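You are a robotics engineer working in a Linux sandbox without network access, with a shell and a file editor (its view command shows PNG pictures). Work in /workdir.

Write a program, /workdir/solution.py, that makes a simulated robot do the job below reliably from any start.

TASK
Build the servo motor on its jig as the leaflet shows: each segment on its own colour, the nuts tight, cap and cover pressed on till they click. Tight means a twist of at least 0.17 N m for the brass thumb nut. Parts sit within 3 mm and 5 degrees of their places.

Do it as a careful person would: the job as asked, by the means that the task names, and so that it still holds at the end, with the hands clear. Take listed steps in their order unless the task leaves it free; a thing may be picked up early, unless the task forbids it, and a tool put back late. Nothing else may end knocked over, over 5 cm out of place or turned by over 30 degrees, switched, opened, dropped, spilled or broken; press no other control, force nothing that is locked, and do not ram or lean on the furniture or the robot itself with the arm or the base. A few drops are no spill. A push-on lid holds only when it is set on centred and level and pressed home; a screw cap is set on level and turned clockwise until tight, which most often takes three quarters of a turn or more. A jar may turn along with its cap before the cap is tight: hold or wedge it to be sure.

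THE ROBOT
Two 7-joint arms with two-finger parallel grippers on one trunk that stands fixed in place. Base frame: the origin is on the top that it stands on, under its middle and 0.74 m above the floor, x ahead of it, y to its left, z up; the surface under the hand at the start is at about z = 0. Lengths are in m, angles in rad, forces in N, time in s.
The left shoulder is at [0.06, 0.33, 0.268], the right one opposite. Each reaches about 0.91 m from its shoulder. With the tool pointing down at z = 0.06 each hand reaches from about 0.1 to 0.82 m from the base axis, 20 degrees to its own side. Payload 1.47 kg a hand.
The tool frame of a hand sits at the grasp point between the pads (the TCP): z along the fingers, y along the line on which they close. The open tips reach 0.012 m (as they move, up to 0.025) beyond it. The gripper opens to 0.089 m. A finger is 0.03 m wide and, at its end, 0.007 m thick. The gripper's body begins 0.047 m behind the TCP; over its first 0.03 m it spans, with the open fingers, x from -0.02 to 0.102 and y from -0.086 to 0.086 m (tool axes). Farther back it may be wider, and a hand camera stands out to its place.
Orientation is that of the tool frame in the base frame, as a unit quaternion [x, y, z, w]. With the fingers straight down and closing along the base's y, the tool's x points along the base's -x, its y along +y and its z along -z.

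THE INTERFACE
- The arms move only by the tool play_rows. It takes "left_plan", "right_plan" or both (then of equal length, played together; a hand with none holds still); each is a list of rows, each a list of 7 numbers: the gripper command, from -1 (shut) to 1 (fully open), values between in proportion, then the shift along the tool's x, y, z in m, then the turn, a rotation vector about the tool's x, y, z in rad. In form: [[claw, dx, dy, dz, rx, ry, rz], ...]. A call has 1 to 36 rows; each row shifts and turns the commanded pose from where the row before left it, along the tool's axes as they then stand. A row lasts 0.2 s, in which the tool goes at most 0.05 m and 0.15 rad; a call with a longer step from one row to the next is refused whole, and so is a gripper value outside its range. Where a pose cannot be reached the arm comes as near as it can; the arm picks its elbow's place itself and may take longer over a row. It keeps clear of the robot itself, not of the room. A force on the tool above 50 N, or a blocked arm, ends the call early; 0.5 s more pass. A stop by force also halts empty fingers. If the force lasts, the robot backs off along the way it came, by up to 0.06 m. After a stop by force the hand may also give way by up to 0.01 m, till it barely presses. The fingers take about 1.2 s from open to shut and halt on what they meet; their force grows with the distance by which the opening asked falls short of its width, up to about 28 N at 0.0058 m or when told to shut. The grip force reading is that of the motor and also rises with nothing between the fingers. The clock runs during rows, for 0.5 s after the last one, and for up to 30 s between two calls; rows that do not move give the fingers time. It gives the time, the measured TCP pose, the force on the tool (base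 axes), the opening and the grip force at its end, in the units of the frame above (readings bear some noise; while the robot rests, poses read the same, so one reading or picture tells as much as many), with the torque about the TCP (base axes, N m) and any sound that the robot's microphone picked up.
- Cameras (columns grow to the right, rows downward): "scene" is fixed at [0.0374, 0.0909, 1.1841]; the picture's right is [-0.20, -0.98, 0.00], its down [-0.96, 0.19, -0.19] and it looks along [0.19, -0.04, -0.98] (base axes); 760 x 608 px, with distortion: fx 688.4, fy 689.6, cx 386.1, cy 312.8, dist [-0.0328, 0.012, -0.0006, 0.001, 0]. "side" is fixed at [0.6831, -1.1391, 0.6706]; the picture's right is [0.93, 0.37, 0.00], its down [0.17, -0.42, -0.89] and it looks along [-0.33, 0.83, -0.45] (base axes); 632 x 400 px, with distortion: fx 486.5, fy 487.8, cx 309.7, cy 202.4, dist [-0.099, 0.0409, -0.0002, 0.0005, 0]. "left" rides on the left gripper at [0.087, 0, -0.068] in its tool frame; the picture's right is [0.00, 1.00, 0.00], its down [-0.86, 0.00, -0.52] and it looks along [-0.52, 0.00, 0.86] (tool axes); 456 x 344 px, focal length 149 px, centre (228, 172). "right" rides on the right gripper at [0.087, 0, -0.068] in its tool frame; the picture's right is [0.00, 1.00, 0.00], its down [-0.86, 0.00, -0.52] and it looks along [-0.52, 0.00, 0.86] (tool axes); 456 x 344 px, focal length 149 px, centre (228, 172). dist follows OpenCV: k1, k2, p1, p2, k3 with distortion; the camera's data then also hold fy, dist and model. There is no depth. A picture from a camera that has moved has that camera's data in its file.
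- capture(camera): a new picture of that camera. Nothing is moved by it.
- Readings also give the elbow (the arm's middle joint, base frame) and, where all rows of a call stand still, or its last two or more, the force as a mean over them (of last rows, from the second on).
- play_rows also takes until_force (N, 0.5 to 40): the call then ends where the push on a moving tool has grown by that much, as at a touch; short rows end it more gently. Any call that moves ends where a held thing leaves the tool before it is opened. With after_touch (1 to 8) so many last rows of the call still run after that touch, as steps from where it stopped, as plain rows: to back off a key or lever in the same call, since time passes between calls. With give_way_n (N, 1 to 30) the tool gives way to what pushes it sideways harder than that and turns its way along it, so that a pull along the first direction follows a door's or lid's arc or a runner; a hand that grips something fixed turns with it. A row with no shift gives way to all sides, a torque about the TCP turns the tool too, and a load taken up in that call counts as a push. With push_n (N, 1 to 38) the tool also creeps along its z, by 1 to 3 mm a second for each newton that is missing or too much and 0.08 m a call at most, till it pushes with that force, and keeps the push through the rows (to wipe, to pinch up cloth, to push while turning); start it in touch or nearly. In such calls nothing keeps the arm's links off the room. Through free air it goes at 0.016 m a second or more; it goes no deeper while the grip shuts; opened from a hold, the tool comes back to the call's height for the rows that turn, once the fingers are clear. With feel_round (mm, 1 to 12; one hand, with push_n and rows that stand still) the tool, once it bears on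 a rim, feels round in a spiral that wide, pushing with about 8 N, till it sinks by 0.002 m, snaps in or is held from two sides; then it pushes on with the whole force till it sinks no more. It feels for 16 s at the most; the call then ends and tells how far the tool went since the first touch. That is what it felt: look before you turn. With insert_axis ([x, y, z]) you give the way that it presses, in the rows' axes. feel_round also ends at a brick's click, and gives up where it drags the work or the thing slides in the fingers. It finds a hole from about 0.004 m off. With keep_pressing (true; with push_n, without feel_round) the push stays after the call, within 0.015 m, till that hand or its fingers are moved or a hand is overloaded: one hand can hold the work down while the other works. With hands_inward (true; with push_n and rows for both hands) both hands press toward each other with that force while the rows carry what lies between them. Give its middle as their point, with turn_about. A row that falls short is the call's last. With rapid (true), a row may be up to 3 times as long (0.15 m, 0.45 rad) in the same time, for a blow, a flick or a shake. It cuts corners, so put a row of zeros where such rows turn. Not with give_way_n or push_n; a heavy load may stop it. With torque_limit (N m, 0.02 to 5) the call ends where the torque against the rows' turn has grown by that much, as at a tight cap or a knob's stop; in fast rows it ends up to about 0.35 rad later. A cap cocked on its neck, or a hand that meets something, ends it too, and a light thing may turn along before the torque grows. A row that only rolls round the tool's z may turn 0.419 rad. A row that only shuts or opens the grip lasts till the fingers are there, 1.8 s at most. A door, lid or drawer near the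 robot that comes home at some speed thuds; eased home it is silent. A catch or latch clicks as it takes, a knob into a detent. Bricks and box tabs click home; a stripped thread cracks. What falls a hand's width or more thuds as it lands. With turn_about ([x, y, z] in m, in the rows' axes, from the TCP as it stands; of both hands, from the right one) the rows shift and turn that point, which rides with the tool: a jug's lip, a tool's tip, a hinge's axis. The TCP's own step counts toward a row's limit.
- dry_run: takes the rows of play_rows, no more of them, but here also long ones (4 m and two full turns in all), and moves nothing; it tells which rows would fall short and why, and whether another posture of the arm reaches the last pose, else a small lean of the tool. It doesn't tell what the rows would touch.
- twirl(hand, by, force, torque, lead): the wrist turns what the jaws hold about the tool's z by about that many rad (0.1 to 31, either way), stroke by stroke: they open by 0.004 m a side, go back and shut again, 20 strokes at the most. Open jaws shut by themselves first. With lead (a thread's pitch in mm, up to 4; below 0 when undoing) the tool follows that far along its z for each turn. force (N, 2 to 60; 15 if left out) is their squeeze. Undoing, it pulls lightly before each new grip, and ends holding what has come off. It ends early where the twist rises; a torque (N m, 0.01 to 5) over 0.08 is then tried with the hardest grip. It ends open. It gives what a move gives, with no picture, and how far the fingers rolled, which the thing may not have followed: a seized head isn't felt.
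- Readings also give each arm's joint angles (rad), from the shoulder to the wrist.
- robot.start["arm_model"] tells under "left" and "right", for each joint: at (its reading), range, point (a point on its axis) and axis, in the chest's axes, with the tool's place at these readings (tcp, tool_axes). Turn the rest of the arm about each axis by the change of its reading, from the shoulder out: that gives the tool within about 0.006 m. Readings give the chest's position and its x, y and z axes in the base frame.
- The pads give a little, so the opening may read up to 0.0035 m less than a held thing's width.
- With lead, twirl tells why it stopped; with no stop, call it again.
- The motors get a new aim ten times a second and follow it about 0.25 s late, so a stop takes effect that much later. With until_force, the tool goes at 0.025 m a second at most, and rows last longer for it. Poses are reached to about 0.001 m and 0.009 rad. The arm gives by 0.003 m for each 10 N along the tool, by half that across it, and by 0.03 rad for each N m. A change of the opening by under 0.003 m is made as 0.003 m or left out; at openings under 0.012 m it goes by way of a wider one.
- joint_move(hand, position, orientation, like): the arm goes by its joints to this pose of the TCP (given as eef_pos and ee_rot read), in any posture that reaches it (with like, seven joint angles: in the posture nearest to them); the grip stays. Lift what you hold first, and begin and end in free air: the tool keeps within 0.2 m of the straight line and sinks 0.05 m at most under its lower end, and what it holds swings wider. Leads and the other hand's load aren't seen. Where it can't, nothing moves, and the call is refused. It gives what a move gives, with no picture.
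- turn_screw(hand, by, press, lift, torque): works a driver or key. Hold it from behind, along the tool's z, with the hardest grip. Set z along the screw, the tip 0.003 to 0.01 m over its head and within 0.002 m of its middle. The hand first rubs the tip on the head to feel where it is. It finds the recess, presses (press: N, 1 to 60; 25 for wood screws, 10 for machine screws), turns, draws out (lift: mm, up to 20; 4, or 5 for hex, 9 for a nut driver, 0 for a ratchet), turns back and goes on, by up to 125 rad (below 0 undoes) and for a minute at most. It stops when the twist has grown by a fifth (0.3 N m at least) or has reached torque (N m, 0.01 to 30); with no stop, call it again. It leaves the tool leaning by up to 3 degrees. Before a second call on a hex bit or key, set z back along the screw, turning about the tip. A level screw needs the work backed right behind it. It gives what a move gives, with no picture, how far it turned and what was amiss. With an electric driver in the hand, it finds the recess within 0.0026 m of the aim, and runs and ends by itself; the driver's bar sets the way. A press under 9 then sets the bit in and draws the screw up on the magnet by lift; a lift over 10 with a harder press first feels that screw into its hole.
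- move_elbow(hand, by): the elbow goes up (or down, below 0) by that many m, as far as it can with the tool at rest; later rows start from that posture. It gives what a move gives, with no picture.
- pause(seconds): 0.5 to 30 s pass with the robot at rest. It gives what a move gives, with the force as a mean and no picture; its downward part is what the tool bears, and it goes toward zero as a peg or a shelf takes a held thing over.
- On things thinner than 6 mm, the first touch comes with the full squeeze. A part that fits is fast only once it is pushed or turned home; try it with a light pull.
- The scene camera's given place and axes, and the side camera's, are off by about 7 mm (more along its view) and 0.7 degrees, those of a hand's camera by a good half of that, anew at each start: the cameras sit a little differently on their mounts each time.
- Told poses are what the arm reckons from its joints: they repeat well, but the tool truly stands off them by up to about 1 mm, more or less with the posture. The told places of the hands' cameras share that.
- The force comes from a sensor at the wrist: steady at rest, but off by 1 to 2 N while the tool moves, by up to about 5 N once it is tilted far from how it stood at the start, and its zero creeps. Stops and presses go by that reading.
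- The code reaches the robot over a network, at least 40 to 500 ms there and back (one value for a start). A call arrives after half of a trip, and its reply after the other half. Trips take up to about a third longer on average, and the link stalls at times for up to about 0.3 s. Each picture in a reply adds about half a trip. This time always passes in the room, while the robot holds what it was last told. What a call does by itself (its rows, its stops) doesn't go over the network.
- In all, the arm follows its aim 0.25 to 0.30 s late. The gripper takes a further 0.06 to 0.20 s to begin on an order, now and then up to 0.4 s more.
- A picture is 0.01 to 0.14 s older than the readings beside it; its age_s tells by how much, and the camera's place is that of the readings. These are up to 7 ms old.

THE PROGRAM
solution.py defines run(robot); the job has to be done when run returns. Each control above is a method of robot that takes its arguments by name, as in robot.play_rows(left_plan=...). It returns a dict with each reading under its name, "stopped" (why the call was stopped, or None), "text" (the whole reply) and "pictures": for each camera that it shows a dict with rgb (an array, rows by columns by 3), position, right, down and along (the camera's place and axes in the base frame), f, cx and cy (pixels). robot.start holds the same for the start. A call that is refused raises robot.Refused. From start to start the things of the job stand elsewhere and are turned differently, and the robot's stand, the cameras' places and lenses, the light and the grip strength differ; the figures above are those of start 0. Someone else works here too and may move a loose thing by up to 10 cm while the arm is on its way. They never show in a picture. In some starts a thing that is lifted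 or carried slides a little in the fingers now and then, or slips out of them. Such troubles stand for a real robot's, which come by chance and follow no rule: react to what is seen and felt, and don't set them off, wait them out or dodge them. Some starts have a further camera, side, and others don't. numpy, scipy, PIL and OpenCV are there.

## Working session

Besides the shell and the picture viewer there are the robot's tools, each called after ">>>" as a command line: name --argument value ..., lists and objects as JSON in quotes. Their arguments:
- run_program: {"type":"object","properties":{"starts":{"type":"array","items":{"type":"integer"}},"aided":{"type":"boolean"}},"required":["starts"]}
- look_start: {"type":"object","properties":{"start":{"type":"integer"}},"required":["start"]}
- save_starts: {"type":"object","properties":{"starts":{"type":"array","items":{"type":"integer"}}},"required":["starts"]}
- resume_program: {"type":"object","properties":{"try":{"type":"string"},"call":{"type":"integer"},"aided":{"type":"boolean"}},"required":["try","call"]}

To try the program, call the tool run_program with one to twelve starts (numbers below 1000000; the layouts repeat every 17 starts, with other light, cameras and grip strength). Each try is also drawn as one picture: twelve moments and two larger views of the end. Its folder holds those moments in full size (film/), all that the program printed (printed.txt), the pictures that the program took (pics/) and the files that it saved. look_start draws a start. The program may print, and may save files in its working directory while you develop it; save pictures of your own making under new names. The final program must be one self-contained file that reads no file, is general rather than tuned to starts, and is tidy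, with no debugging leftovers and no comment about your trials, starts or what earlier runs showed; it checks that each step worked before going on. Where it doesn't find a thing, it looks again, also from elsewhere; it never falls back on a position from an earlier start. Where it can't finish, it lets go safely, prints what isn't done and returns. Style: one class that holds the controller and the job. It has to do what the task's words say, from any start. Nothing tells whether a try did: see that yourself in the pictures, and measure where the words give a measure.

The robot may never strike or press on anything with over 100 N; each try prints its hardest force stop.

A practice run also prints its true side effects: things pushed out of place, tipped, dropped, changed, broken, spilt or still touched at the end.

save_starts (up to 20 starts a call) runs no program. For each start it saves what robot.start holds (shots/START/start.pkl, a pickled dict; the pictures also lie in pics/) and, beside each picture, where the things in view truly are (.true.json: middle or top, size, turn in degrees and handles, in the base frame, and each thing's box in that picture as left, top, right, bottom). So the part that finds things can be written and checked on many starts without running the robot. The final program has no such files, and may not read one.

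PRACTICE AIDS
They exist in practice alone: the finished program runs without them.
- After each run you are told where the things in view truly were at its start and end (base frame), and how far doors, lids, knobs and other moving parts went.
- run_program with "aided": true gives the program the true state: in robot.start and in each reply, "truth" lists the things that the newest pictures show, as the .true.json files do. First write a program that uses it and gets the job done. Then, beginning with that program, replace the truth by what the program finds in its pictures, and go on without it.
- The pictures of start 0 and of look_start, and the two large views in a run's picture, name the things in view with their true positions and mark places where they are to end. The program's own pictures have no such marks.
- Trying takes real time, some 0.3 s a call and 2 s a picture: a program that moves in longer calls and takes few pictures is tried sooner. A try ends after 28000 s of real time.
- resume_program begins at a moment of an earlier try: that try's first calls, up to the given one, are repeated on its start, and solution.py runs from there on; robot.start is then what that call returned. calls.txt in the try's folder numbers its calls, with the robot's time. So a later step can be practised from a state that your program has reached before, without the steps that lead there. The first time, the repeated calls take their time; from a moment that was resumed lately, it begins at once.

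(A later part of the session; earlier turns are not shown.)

View /workdir/v/a.png

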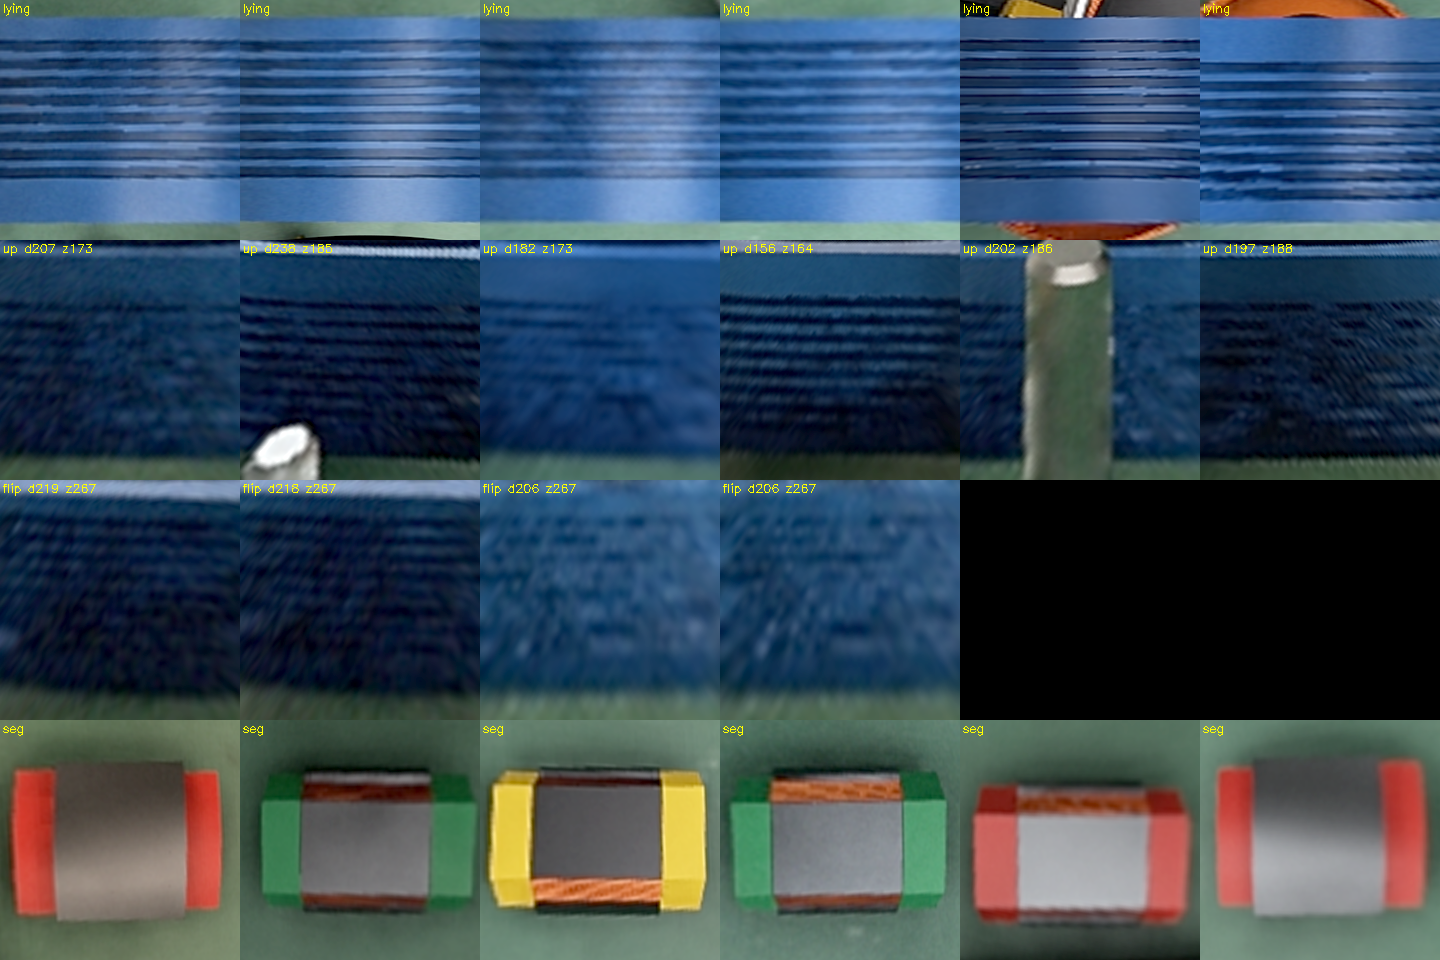

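```bash
cd /workdir; ls; wc -l src/*.py
```

```text
__pycache__
final.py
job.py
pics
runs
shots
solution.py
src
src_v1
src_v10
src_v11
src_v12
src_v2
src_v3
src_v4
src_v5
src_v6
src_v7
src_v8
src_v9
start0
tools
v
  184 src/a_head.py
  342 src/b_vision.py
  250 src/c_hand.py
  341 src/d_robot.py
  205 src/e_look.py
  442 src/f_job.py
 1764 total
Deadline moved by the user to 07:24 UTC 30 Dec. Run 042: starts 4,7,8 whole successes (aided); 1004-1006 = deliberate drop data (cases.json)
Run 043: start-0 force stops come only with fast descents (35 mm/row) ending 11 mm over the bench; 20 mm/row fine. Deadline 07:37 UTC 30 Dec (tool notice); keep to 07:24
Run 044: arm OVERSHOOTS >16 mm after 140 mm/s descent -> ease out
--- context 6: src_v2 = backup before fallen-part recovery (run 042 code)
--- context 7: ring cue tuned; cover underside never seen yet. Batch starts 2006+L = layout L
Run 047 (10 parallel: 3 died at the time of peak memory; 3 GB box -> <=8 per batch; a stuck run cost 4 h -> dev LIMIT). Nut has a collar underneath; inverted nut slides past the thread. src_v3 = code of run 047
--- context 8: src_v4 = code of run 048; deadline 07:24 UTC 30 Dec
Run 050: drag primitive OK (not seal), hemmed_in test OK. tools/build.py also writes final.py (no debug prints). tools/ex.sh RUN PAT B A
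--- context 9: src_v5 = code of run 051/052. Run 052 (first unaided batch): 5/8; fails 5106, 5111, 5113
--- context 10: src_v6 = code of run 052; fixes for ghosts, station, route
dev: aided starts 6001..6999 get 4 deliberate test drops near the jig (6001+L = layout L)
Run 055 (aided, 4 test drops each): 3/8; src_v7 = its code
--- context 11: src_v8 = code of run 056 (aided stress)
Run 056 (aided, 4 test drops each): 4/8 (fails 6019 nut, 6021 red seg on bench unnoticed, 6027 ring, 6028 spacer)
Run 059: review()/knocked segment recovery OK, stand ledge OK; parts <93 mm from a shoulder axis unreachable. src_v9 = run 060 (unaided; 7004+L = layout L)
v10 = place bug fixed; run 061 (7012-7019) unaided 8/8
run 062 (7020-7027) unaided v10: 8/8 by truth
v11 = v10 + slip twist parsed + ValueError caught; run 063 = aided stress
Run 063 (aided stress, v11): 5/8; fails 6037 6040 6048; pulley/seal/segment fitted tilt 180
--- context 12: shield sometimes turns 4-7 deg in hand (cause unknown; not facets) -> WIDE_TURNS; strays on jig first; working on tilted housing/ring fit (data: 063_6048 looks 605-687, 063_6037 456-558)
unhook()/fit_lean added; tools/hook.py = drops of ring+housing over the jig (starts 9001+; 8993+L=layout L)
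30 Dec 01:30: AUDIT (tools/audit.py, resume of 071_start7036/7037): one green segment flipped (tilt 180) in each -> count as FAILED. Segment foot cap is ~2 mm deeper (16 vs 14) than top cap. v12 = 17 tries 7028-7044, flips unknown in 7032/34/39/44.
```

```bash
cd /workdir; cat src/a_head.py
```

```text
"""Builds the servo motor on its jig, working from the two hand cameras and the wrist force sensors."""
import itertools
import re
from contextlib import suppress
from types import SimpleNamespace as Record

import cv2
import numpy as np
from scipy.ndimage import grey_closing, maximum_filter
from scipy.optimize import least_squares
from scipy.sparse import csr_matrix
from scipy.sparse.csgraph import dijkstra
from scipy.spatial.transform import Rotation

MM = 0.001
DEG = np.pi / 180


# ---------------------------------------------------------------- geometry

def ramp(x, zero, one):
    return np.clip((x - zero) / (one - zero), 0, 1)


def wrap(angle):
    return (angle + np.pi) % (2 * np.pi) - np.pi


def heading(angle):
    return np.array([np.cos(angle), np.sin(angle)])


def heading3(angle):
    return np.r_[heading(angle), 0]


def norm(vector):
    return float(np.linalg.norm(vector))


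def eased(length):
    """Shares of a way that is so many full rows long, one to a row, with a gentle start and end."""
    rows = np.arange(int(length + 2.6) if length > 0.4 else 1)
    steps = np.minimum(np.minimum(rows, rows[::-1]) + 1, 2.5)
    return steps.cumsum() / steps.sum()


def circle(radius, z, count=24, centre=(0, 0)):
    """Points of a level circle given in mm, as rows of x, y, z (m) and the outward normal."""
    normal = heading(np.arange(count) * 2 * np.pi / count).T
    return np.c_[(radius * normal + centre) * MM, np.full(count, z * MM), normal]


def polygon(corners, z, step):
    """The same for an anticlockwise polygon, with a point about every `step` mm."""
    corners, rows = np.array(corners, float), []
    for a, b in zip(corners, np.roll(corners, -1, 0)):
        count = max(1, round(norm(b - a) / step))
        along = (b - a) / norm(b - a)
        for share in (np.arange(count) + 1) / (count + 1):
            rows.append([*(a + share * (b - a)) * MM, z * MM, along[1], -along[0]])
    return np.array(rows)


def box(x0, x1, y0, y1, z, step):
    return polygon([(x0, y0), (x1, y0), (x1, y1), (x0, y1)], z, step)


def placed(points, poses):
    """Model points as they stand at one pose (x, y, yaw) or at each of an array of poses."""
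    x, y, yaw = np.moveaxis(np.asarray(poses, float), -1, 0)[..., None]
    c, s = np.cos(yaw), np.sin(yaw)
    px, py, pz, nx, ny = points.T
    return np.stack([x + c * px - s * py, y + s * px + c * py, pz + 0 * x, c * nx - s * ny, s * nx + c * ny], -1)


def around(points, angles):
    return np.vstack([placed(points, (0, 0, angle)) for angle in angles])


# ---------------------------------------------------------------- the things

ANY_YAW = np.arange(24) * 15 * DEG
RODS = np.array([0, 120, 240]) * DEG
POCKETS = (30 + 60 * np.arange(6)) * DEG
COLOURS = ('red', 'yellow', 'green')
SEGMENT_CAP = [(-9, -11), (0.6, -17), (4.2, -8.5), (5, 0), (4.2, 8.5), (0.6, 17), (-9, 11)]
SEGMENT_CORE = [(-9, -11.5), (3.5, -20), (7.7, -10.5), (9, 0), (7.7, 10.5), (3.5, 20), (-9, 11.5)]


def shape(outline, marks, blocks, count=1, period=0, rims=None, middle=None, lying=None):
    """A thing's outline, its coloured marks and the blocks (x, y, half sizes, corner radius, top; mm) it fills.

    It looks the same after a turn by its period, and after any turn where that is 0. Its walls reach as far
    below the height `middle` as the outline lies above it. `lying` is its shape once it has fallen on its side.
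    """
    blocks = np.array(blocks, float) * MM
    return Record(outline=outline, marks=marks, blocks=blocks, count=count, period=period, lying=lying,
                  rims=outline if rims is None else rims, middle=outline[0, 2] / 2 if middle is None else middle * MM,
                  top=blocks[:, 5].max(), radius=float(np.hypot(*outline[:, :2].T).max()), girth=norm(blocks[0, 2:4]) + blocks[0, 4])


def face(z, *radii):
    return np.vstack([circle(radius, z, 12) for radius in radii])


def roller(x0, x1, radius, middle, share=1):
    """The outline of a cylinder that lies along x with its axis at the height `middle`, or so much of its upper side."""
    points = box(x0, x1, -share * radius, share * radius, middle, max(2.5, radius / 4))
    points[:, 2] += np.sqrt(np.maximum((radius * MM) ** 2 - points[:, 1] ** 2, 0))
    return points


def disc(radius, height, colour, marked, count=1, side=None, period=np.pi):
    half = height / 2
    lying = shape(roller(-half, half, radius, radius), [(side or colour, roller(-half / 2, half / 2, radius, radius, 0.5))],
                  [(0, 0, half, radius, 0, 2 * radius)], period=period, middle=radius)
    return shape(circle(radius, height), [(colour, face(height, *marked))], [(0, 0, 0, 0, radius, height)], count,
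                 rims=circle(radius, height, 48), lying=lying)


def segment(colour):
    end, core = box(18, 25.5, -17, 17, 9, 2.5), box(-17.5, 17.5, -19, 19, 9, 4)
    end[:, 2] += end[:, 3].clip(0) * 7 * MM * ramp(abs(end[:, 1]), 17 * MM, 9 * MM)
    ends = around(end[end[:, 3] > -0.5], (0, np.pi))
    marks = [(colour, around(box(20.5, 22.5, -9, 9, 14, 5), (0, np.pi))), ('solid', box(-10, 10, -8, 8, 17, 5))]
    lying = shape(np.vstack([ends[::2], core[abs(core[:, 4]) > 0.5]]), marks, [(0, 0, 25.5, 20, 0, 18)], period=np.pi, rims=ends, middle=9)
    return shape(polygon(SEGMENT_CORE, 46, 5), [(colour, polygon(np.array(SEGMENT_CAP) * (0.5, 0.7) - (1, 0), 51, 4))],
                 [(0, 0, 5, 16, 4, 51)], count=2, period=2 * np.pi, rims=polygon(SEGMENT_CAP, 51, 2), lying=lying)


def rotor():
    sides = np.vstack([roller(20, 62, 5, 21), roller(66, 100, 4, 21)])
    lying = shape(np.vstack([roller(-15, 15, 21, 21), sides[sides[:, 3] == 0][::2]]),
                  [('dark', roller(-9, 9, 21, 21, 0.5)), ('solid', box(24, 104, -1, 1, 26, 8))],
                  [(0, 0, 15, 21, 0, 42), (43, 0, 70, 6, 0, 27)], period=2 * np.pi, middle=21)
    shaft = np.vstack([circle(0, z, 1) for z in range(69, 140, 10)])
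    return shape(circle(21, 45), [('dark', face(45, 13, 17)), ('solid', shaft)],
                 [(0, 0, 0, 0, 21, 47), (0, 0, 0, 0, 7, 95), (0, 0, 0, 0, 4, 139)], rims=circle(21, 45, 48), lying=lying)


def nut():
    model = disc(12, 14, 'brass', (6, 9), count=3, period=2 * np.pi)
    body, collar = roller(-3, 7, 12, 12), roller(-7, -3, 6.5, 12)
    model.lying.outline = model.lying.rims = np.vstack([body[(body[:, 0] > -2 * MM) | (abs(body[:, 1]) > 6.5 * MM)], collar[collar[:, 0] < -4 * MM]])
    return model


def cover():
    lying = shape(box(-7, 7, -20, 20, 34, 4), [('dark', box(-3, 3, -14, 14, 34, 5))], [(0, 0, 7, 20, 0, 34)], period=2 * np.pi)
    return shape(box(-17, 17, -20, 20, 14, 4), [('dark', np.vstack([box(-11, 11, -14, 14, 14, 7), face(14, 4)]))],
                 [(0, 0, 17, 20, 0, 14)], period=np.pi, lying=lying)


SHAPES = {
    'bearing': disc(15.5, 10, 'steel', (8, 11, 14), count=2, side='solid'),
    **{colour + ' segment': segment(colour) for colour in COLOURS},
    'ring': disc(40, 10, 'orange', (27, 31, 35), period=2 * np.pi),
    'rotor': rotor(),
    'housing': disc(46, 68, 'blue', (43, 44)),
    'shield': shape(np.vstack([around(circle(46, 12, 48)[3:14], RODS), around(circle(8, 12, 12, (54, 0))[[0, 1, 2, 3, 9, 10, 11]], RODS)]),
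                    [('light', face(13, 28, 40)), ('light', around(circle(5, 12, 6, (53, 0)), RODS))],
                    [(0, 0, 0, 0, 46, 13), (0, 0, 0, 0, 20, 27)] + [(*54 * heading(rod), 0, 0, 9, 13) for rod in RODS], period=2 * np.pi / 3),
    'nut': nut(),
    'seal': disc(13, 10, 'brown', (9, 10.5)),
    'spacer': disc(9, 10, 'dark', (3, 6)),
    'pulley': disc(17.4, 22, 'light', (8, 11, 14), side='solid'),
    'cover': cover(),
    'cap': disc(7.8, 14, 'red', (2, 4), period=2 * np.pi),
    'stand': shape(circle(26, 14), [('light', face(22, 12, 18))], [(0, 0, 0, 0, 29, 21)]),
}
UNDERSIDES = {'cap': (face(14, 1, 2), face(14, 5.2), 0.8), 'ring': (face(10, 25, 30), face(10, 27.5), 1.09),
              'nut': (face(14, 6.8, 7.1), face(14, 5.2, 5.6), 0.95), 'cover': (box(-13.5, 13.5, -16.5, 16.5, 14, 3), face(14, 4, 8), 0.78)}
JIG = shape(box(-88, 72, -85, 85, 12, 14),
            [('dark', np.vstack([box(-60, 50, -76, 76, 12, 20), box(40, 64, -60, 60, 12, 30)])),
             ('light', np.vstack([circle(43, 30), circle(19, 33, 12)])),
             ('light', box(-82, -52.5, -17.7, 17.7, 36, 8)),
             ('vivid', around(np.vstack([circle(2, 12, 3, (54, 0)), circle(2, 28, 3, (31, 0))]), POCKETS))],
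            [(-8, 0, 80, 85, 0, 12), (0, 0, 0, 0, 46, 33), (-67, -5, 16, 24, 0, 33)]
            + [(x, y, 0, 0, 6, 19) for x in (-76.4, 60.3) for y in (-73.4, 73.4)]
            + [(*54 * heading(rod), 0, 0, 4, 117) for rod in RODS], period=2 * np.pi)
JIG_TABS = around(box(49, 59, -7.2, 7.2, 12, 3.5), POCKETS)
JIG_RIMS = np.vstack([box(-88, 72, -85, 85, 12, 11), box(-83.2, -51.3, -18.9, 18.9, 36, 6), circle(46, 28, 48)]
                     + [circle(5.8, 13, 10, (x, y)) for x in (-76.4, 60.3) for y in (-73.4, 73.4)])
```

```bash
cd /workdir; cat src/b_vision.py
```

```text
# ---------------------------------------------------------------- pictures

CELL = 3 * MM
CORNER = np.array([-0.3, -1.11])
CELLS = (420, 740)
TALLEST = 0.3
GRID = CORNER + CELL * np.moveaxis(np.indices(CELLS), 0, -1)
LEVELS = np.arange(1, 16) * TALLEST / 15
MAT = np.array([75, 120, 92], 'f4')


def make_view(picture, mount):
    """A picture in colours that are measured against the mat round about, with its camera."""
    rgb = picture['rgb'].astype('f4')
    r, g, b = rgb.transpose(2, 0, 1)
    greenish = (g > 1.15 * r) & (g > 1.04 * b) & (g > 35)
    usual = np.median(rgb[greenish], 0) if greenish.sum() > 500 else MAT
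    ratio = cv2.GaussianBlur(rgb, (0, 0), 0.8) / usual
    level = ratio.mean(2)
    mat = (np.ptp(ratio, axis=2) < 0.13 * level) & (level > 0.45) & (level < 1.7)
    mat = cv2.erode(mat.astype('f4'), np.ones((3, 3)))[..., None]
    local = (cv2.GaussianBlur(mat * rgb, (0, 0), 9) + 0.03 * usual) / (cv2.GaussianBlur(mat, (0, 0), 9)[..., None] + 0.03)
    rows, columns = np.indices(level.shape)
    axes = np.array([picture['right'], picture['down'], picture['along']], float)
    rays = np.dstack([columns - picture['cx'], rows - picture['cy'], np.full(level.shape, picture['f'])]) @ axes
    steepness = np.clip(-rays[..., 2] / np.linalg.norm(rays, axis=2), 0, 1)
    clear_of_fingers = rows < 1.13 * picture['cy'] + 60 * ramp(abs(columns - picture['cx']), 100, 190)
    return Record(rgb=rgb / local.astype('f4') * MAT, raw=rgb / usual * MAT, mount=mount, axes=axes, masks={}, shown=None,
                  position=np.array(picture['position']), f=picture['f'], centre=np.array([picture['cx'], picture['cy']]),
                  weight=(steepness ** 4 * clear_of_fingers).astype('f4'))


def likeness(rgb, name):
    """From 0 to 1: how much each of these colours is like the named one."""
    r, g, b = np.moveaxis(rgb, -1, 0)
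    total = r + g + b + 30
    u, v, level = (r - g) / total, (b - (r + g) / 2) / total, (r + g + b) / MAT.sum()
    tint = np.hypot(u + 0.157 * level / (level + 0.105), v + 0.017)
    if name == 'mat':
        return ramp(tint, 0.13, 0.04) * ramp(level, 0.4, 0.8) * ramp(level, 1.7, 1.25)
    if name == 'solid':
        return 1 - likeness(rgb, 'mat')
    grey = ramp(np.hypot(u + 0.02, v), 0.14, 0.08)
    if name == 'steel':
        return grey * np.maximum(ramp(tint, 0.03, 0.08), ramp(level, 0.7, 0.4))
    if name == 'light':
        return grey * ramp(level, 0.95, 1.4)
    if name == 'dark':
        return ramp(level, 0.95, 0.6) * ramp(np.hypot(u + 0.05, v), 0.18, 0.1) * ramp(tint + 0.25 * (1 - level), 0.06, 0.15)
    if name == 'blue':
        return ramp(v, 0.06, 0.2)
    if name == 'green':
        return ramp(u, -0.19, -0.3) * ramp(level, 0.3, 0.55)
    if name == 'vivid':
        return np.max([likeness(rgb, colour) for colour in COLOURS], 0)
    hue, strength = np.arctan2(-v, u + 0.05) / DEG, np.hypot(u + 0.05, v)
    low, high, least = {'red': (10, 38, 0.3), 'brown': (10, 45, 0.17), 'orange': (38, 58, 0.28),
                        'brass': (56, 100, 0.17), 'yellow': (58, 95, 0.24)}[name]
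    return ramp(hue, low - 8, low) * ramp(hue, high + 8, high) * ramp(strength, 0.5 * least, least)


def mask(view, colour):
    """The likeness of a whole view to a colour, from 0 to 255."""
    if colour not in view.masks:
        view.masks[colour] = np.round(255 * likeness(view.rgb, colour)).astype('u1')
    return view.masks[colour] if view.shown is None else view.masks[colour] & view.shown


def colour_at(view, colour, pixels):
    return sample(mask(view, colour), pixels) / 255


def seen_from(views, foot):
    """The views as they would be if a surface at this height were the bench."""
    return [Record(**{**vars(view), 'position': view.position - (0, 0, foot)}) for view in views]


def blank_out(views, parts):
    """The views without the colours of these parts, which then cannot be taken for anything else."""
    rounds, solids, blanked = heading(ANY_YAW + 0.1).T, [], []
    for part in parts:
        for x, y, half_x, half_y, radius, top in part.model.blocks:
            rim = (x, y) + np.sign(rounds) * (half_x, half_y) + radius * rounds
            solids.append(placed(np.vstack([np.c_[rim, np.full(len(rim), part.foot + z), rounds] for z in (0, top)]), part.pose)[:, :3])
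    for view in views:
        shown = np.full(view.weight.shape, 255, 'u1')
        for solid in solids:
            if ((solid - view.position) @ view.axes[2]).min() > 20 * MM:
                cv2.fillConvexPoly(shown, cv2.convexHull(project(view, solid).round().astype('i4')), 0)
        blanked.append(Record(**{**vars(view), 'shown': shown}))
    return blanked


def camera_matrix(view, mount=None):
    """The 3 by 4 projection of a view, set right by what is known of the camera's mount."""
    mount = view.mount if mount is None else mount
    lens = np.array([[view.f, 0, view.centre[0]], [0, view.f, view.centre[1]], [0, 0, 1]])
    return lens @ Rotation.from_rotvec(mount[3:]).as_matrix() @ np.c_[view.axes, -view.axes @ view.position - mount[:3]]


def project(view, points, mount=None):
    matrix = camera_matrix(view, mount)
    image = points[..., :3] @ matrix[:, :3].T + matrix[:, 3]
    return image[..., :2] / np.maximum(image[..., 2:], 1e-3)


def sample(image, pixels, method=cv2.INTER_LINEAR):
    grid = np.clip(pixels, -99, 9999).reshape(-1, pixels.shape[-2], 2).astype('f4')
    return cv2.remap(image, grid, None, method).reshape(pixels.shape[:-1] + image.shape[2:])


def from_above(view, image, z):
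    """An image of this view laid on the map of the bench, as if all of it lay at the height z."""
    plane = np.array([[0, CELL, CORNER[0]], [CELL, 0, CORNER[1]], [0, 0, z], [0, 0, 1]])
    return cv2.warpPerspective(image, camera_matrix(view) @ plane, CELLS[::-1], flags=cv2.INTER_LINEAR | cv2.WARP_INVERSE_MAP)


def cell_of(xy):
    return np.clip(np.round((xy[..., :2] - CORNER) / CELL).astype(int), 0, np.array(CELLS) - 1)


def mosaic(views, colour, z):
    total, weights = np.zeros(CELLS, 'f4'), 1e-3
    for view in views:
        weight = view.weight / float(view.position[2]) ** 2
        total = total + from_above(view, mask(view, colour) * weight / 255, z)
        weights = weights + from_above(view, weight, z)
    return (total / (weights + 0.05)).astype('f4')


def ring_mean(image, inner, outer):
    reach = int(outer / CELL) + 1
    distance = CELL * np.hypot(*np.mgrid[-reach:reach + 1, -reach:reach + 1])
    kernel = ramp(distance, inner - CELL, inner) * ramp(distance, outer + CELL, outer)
    return np.maximum(cv2.filter2D(image, -1, (kernel / kernel.sum()).astype('f4')), 0)


def silhouette(view, points, middle):
    """Outline points as the camera sees them against the ground: those that face it lie at the foot of their wall."""
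    facing = ((view.position[:2] - points[..., :2]) * points[..., 3:]).sum(-1) > 0
    points = points.copy()
    points[..., 2] += 2 * facing * (middle - points[..., 2])
    return points


def match(views, model, poses, cluttered=False):
    """From 0 to 1 for each pose: how well the views show this thing there, against the mat or, if cluttered, against anything."""
    scores, weights = [], []
    outline = placed(model.outline, poses)
    for view in views:
        distance = norm(view.position - np.r_[poses[:, :2].mean(0), 0])
        weight = sample(view.weight, project(view, outline[len(poses) // 2])).mean() / distance ** 2
        if weight < 0.05:
            continue
        edge = silhouette(view, outline, model.middle)
        step = np.dstack([edge[..., 3:], 0 * edge[..., :1]]) * max(2 * MM, 1.4 * distance / view.f)
        outside, inside = project(view, edge[..., :3] + step), project(view, edge[..., :3] - step)
        contrast = colour_at(view, 'mat', outside) - colour_at(view, 'mat', inside)
        if cluttered:
            change = np.linalg.norm(np.log((sample(view.rgb, outside) + 25) / (sample(view.rgb, inside) + 25)), axis=-1)
            contrast = np.maximum(contrast, 0.7 * ramp(change, 0.2, 0.7) * colour_at(view, 'solid', inside))
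        colours = [colour_at(view, colour, project(view, placed(points, poses))).mean(-1) for colour, points in model.marks]
        scores.append(np.clip(contrast, 0, 1).mean(-1) * np.prod(colours, 0) ** (1 / len(colours)))
        weights.append(weight)
    if not scores:
        return np.zeros(len(poses))
    scores = np.array(scores)
    weights = np.array(weights)[:, None] * (0.25 + scores)
    return (weights * scores).sum(0) / weights.sum(0)


def settle(views, model, xy, cluttered=False):
    """The best matching pose near a place, and its score."""
    yaws = np.arange(0, model.period, min(15 * DEG, 8 * MM / model.radius)) if model.period else np.zeros(1)
    pose, step = np.r_[xy, 0], max(2 * MM, model.radius / 20)
    for _ in range(3):
        shifts = step * np.arange(-2, 3)
        poses = pose + np.array(list(itertools.product(shifts, shifts, yaws)))
        scores = match(views, model, poses, cluttered)
        pose, step = poses[scores.argmax()], step / 2
        yaws = step / model.radius * np.arange(-2, 3) * 2 if model.period else yaws
    return pose, float(scores.max())


def sightings(views, model, allowed, most=8, cluttered=False):
    """Likely places of a thing within the allowed cells, as (score, pose), the best first."""
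    colour, points = model.marks[0]
    radii = np.hypot(*points[:, :2].T)
    inner = radii.min() if radii.min() > 20 * MM else 0
    outer = min(model.radius, 1.4 * model.girth) + 4 * MM
    coloured = mosaic(views, colour, points[0, 2]) * (allowed | cluttered).astype('f4')
    promise = (ring_mean(coloured, inner, radii.max()) - 0.7 * ring_mean(coloured, outer, outer + 5 * MM)) * allowed
    promise *= np.maximum(ring_mean(mosaic(views, 'mat', 0), outer, outer + 12 * MM) ** 0.7, 0.3 * cluttered)
    peaks = np.argwhere((promise == maximum_filter(promise, 7)) & (promise > 0.02))
    peaks = peaks[np.argsort(-promise[tuple(peaks.T)])[:most]]
    found = [settle(views, model, CORNER + CELL * peak, cluttered)[::-1] for peak in peaks]
    return sorted(found, key=lambda sighting: -sighting[0])


def attitudes(kind, fallen):
    """The shapes in which a part may be found: standing, and also on its side if it may have fallen."""
    return [SHAPES[kind]] + [SHAPES[kind].lying] * bool(fallen and SHAPES[kind].lying)


def spot(views, kind, allowed, foot=0, fallen=False):
    """All that might be a part of this kind in the allowed cells of a surface at this height."""
    return [Record(kind=kind, model=model, pose=pose, foot=foot, score=score,
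                   lost=False, fallen=fallen, inverted=False, snags=0, seen_by=None, job=None)
            for model in attitudes(kind, fallen)
            for score, pose in sightings(seen_from(views, foot), model, allowed, 4 + 2 * SHAPES[kind].count, fallen)]


def overlap(first, second):
    return (norm(first.pose[:2] - second.pose[:2]) < 0.6 * (first.model.girth + second.model.girth) + 5 * MM
            and (first.kind == second.kind or abs(first.foot - second.foot) < 20 * MM))


def recognise(spotted, wanted):
    """The best of what was spotted, as many of each kind as are wanted; each place goes to its best match."""
    things = []
    for thing in sorted(spotted, key=lambda thing: -thing.score):
        if sum(other.kind == thing.kind for other in things) < wanted[thing.kind] and not any(overlap(thing, other) for other in things):
            things.append(thing)
    return things


def presence(views, part):
    """From 0 to 1: how much of a part's own colour most of the views show where it should be."""
    colour, points = part.model.marks[0]
    return np.median([colour_at(view, colour, project(view, placed(points, part.pose))).mean() for view in seen_from(views, part.foot)])


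def shows_underside(view, part):
    """Whether a part that has a top and a bottom lies upside down, told by the shading of its face."""
    if part.kind not in UNDERSIDES or part.model is not SHAPES[part.kind]:
        return False
    first, second, ratio = UNDERSIDES[part.kind]
    first, second = (sample(view.raw, project(view, placed(points, part.pose))[None]).mean() for points in (first, second))
    return first < ratio * second


def true_to_shading(view, pose):
    """The pose of the cap on its side, whose outline is nearly square, turned so that its shading changes across its axis."""
    steps, poses = np.linspace(-6, 6, 7), pose + np.outer((0, np.pi / 2), (0, 0, 1))
    points = np.array([(0.75 * x, y, 7.8 + np.sqrt(7.8 ** 2 - y ** 2), 0, 0) for y in steps for x in steps]) * MM
    profiles = sample(view.raw, project(view, placed(points, poses)))[..., 0].reshape(2, 7, 7).mean(2)
    return poses[np.argmax([np.polyval(np.polyfit(steps, profile, 2), steps).std() for profile in profiles])]


def fit_lean(views, model, xy):
    """The middle and the axes of a large round part that may lean any way, and the share of its outline that agrees with them."""
    ways, outlines = heading(ANY_YAW), []
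    rims = np.vstack([model.rims[:, :3] * (1, 1, share) for share in (0, 1)]) - (0, 0, model.top / 2)
    space = placed(np.vstack([circle(70, 0), circle(70, 130)]), np.r_[xy, 0])
    for view in views:
        near = cv2.fillConvexPoly(np.zeros(view.weight.shape, 'u1'), cv2.convexHull(project(view, space).round().astype('i4')), 1)
        coloured = cv2.medianBlur(np.uint8(mask(view, model.marks[0][0]) > 127), 3)
        blobs = cv2.connectedComponents(cv2.dilate(coloured, np.ones((5, 5))))[1] * coloured
        sizes = np.bincount(blobs[near * coloured > 0], minlength=1)
        if sizes.max() > 100:
            outlines.append((view, (np.argwhere(blobs == sizes.argmax())[:, ::-1] @ ways).max(0)))
    if len(outlines) < 3:
        return np.r_[xy, 0], np.eye(3), 0

    def misfit(numbers):
        points = numbers[:3] + rims @ turn(np.r_[numbers[3:], 0]).T
        return np.concatenate([(project(view, points) @ ways).max(0) - outline for view, outline in outlines])

    fits = [least_squares(misfit, np.r_[xy, 0.06, 0.7 * heading(yaw)], loss='soft_l1', x_scale='jac', max_nfev=30) for yaw in ANY_YAW[::4]]
    best = least_squares(misfit, min(fits, key=lambda fit: fit.cost).x, loss='cauchy', x_scale='jac', max_nfev=30)
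    axes = turn(np.r_[best.x[3:], 0])
    return best.x[:3], axes * (1, *[np.sign(axes[2, 2])] * 2), float((abs(best.fun) < 2).mean())


def carve(views):
    """For each cell the lowest height at which some view sees through to the mat."""
    heights = np.full(CELLS, TALLEST, 'f4')
    mats = [cv2.erode(np.uint8(255) * (mask(view, 'mat') > 100) * (view.weight > 0), np.ones((3, 3))) for view in views]
    for z in np.arange(TALLEST, -MM, -10 * MM):
        for view, mat in zip(views, mats):
            if view.position[2] > z + 30 * MM:
                heights[from_above(view, mat, z) > 127] = max(z, 0)
    return heights


def edges_in(view, points, mount, reach):
    """For outline points: whether an edge shows within `reach` pixels, where it is, and its normal."""
    normals = np.c_[points[:, 3:], np.zeros(len(points))] * 0.1 * MM
    pixels = project(view, points, mount)
    along = project(view, points[:, :3] + np.cross([0, 0, 1], normals), mount) - pixels
    across = along[:, ::-1] * (1, -1) / (np.linalg.norm(along, axis=1, keepdims=True) + 1e-12)
    across *= np.sign(((project(view, points[:, :3] + normals, mount) - pixels) * across).sum(1, keepdims=True))
    steps = np.arange(-reach - 1, reach + 2.1, 0.25)
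    line = sample(view.raw, pixels[:, None] + steps[:, None] * across[:, None], cv2.INTER_CUBIC)
    change = np.linalg.norm(line - line[:, -3:].mean(1, keepdims=True), axis=2)
    slope, steps = (change[:, :-6] - change[:, 6:]), steps[3:-3]
    outermost = slope / (1 + (change[:, 6:] / 25) ** 2)
    best = (outermost * np.exp(-0.5 * (steps / reach) ** 2)).argmax(1)
    near = slope * (abs(steps - steps[best, None] + 0.25) < 1.3)
    near = np.clip(near - 0.6 * near.max(1, keepdims=True), 1e-6, None)
    offset = (near * steps).sum(1) / near.sum(1)
    seen = (slope.max(1) > 12) & (abs(offset) < reach) & (sample(view.weight, pixels[None])[0] > 0.02)
    return seen, pixels + offset[:, None] * across, across


def fit_edges(views, rims, pose, spread, reaches, flats=np.zeros((0, 5)), swell=0):
    """Fits a thing's pose (3 numbers) and the camera's mount (6) to its edges, each within its spread.

    Rims are top edges of walls and count only where the wall is hidden; all edges may lie out or in by about
    `swell` pixels. Returns the nine numbers, that offset, and the share of the edge points that agree with them.
    """
    model = np.vstack([rims, flats])
    start = np.r_[pose, views[0].mount, 0]
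    spread = np.r_[spread, np.zeros(9 - len(spread)), swell]
    free = spread > 0

    def state(change):
        numbers = start.copy()
        numbers[free] += change * spread[free]
        return numbers

    def misfit(change):
        numbers = state(change)
        points = placed(model, numbers[:3])
        return np.concatenate([((project(view, points[seen], numbers[3:9]) - pixels) * across).sum(1) + numbers[9]
                               for view, seen, pixels, across in found] + [0.5 * change])

    change = np.zeros(free.sum())
    for reach in reaches:
        numbers, found, expected = state(change), [], 0
        points = placed(model, numbers[:3])
        for view in views:
            seen, pixels, across = edges_in(view, points, numbers[3:9], reach)
            towards = view.position - points[:, :3]
            shown = ((towards[:, :2] * points[:, 3:]).sum(1) < 0.08 * towards[:, 2]) | (np.arange(len(model)) >= len(rims))
            expected += (shown & (sample(view.weight, pixels[None])[0] > 0.02)).sum()
            seen &= shown
            found.append((view, seen, pixels[seen], across[seen]))
        change = least_squares(misfit, change, loss='cauchy', f_scale=max(0.4, reach / 4), max_nfev=10).x
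    return state(change), float((abs(misfit(change)[:-len(change)]) < 0.8).sum() / max(expected, 1))
```

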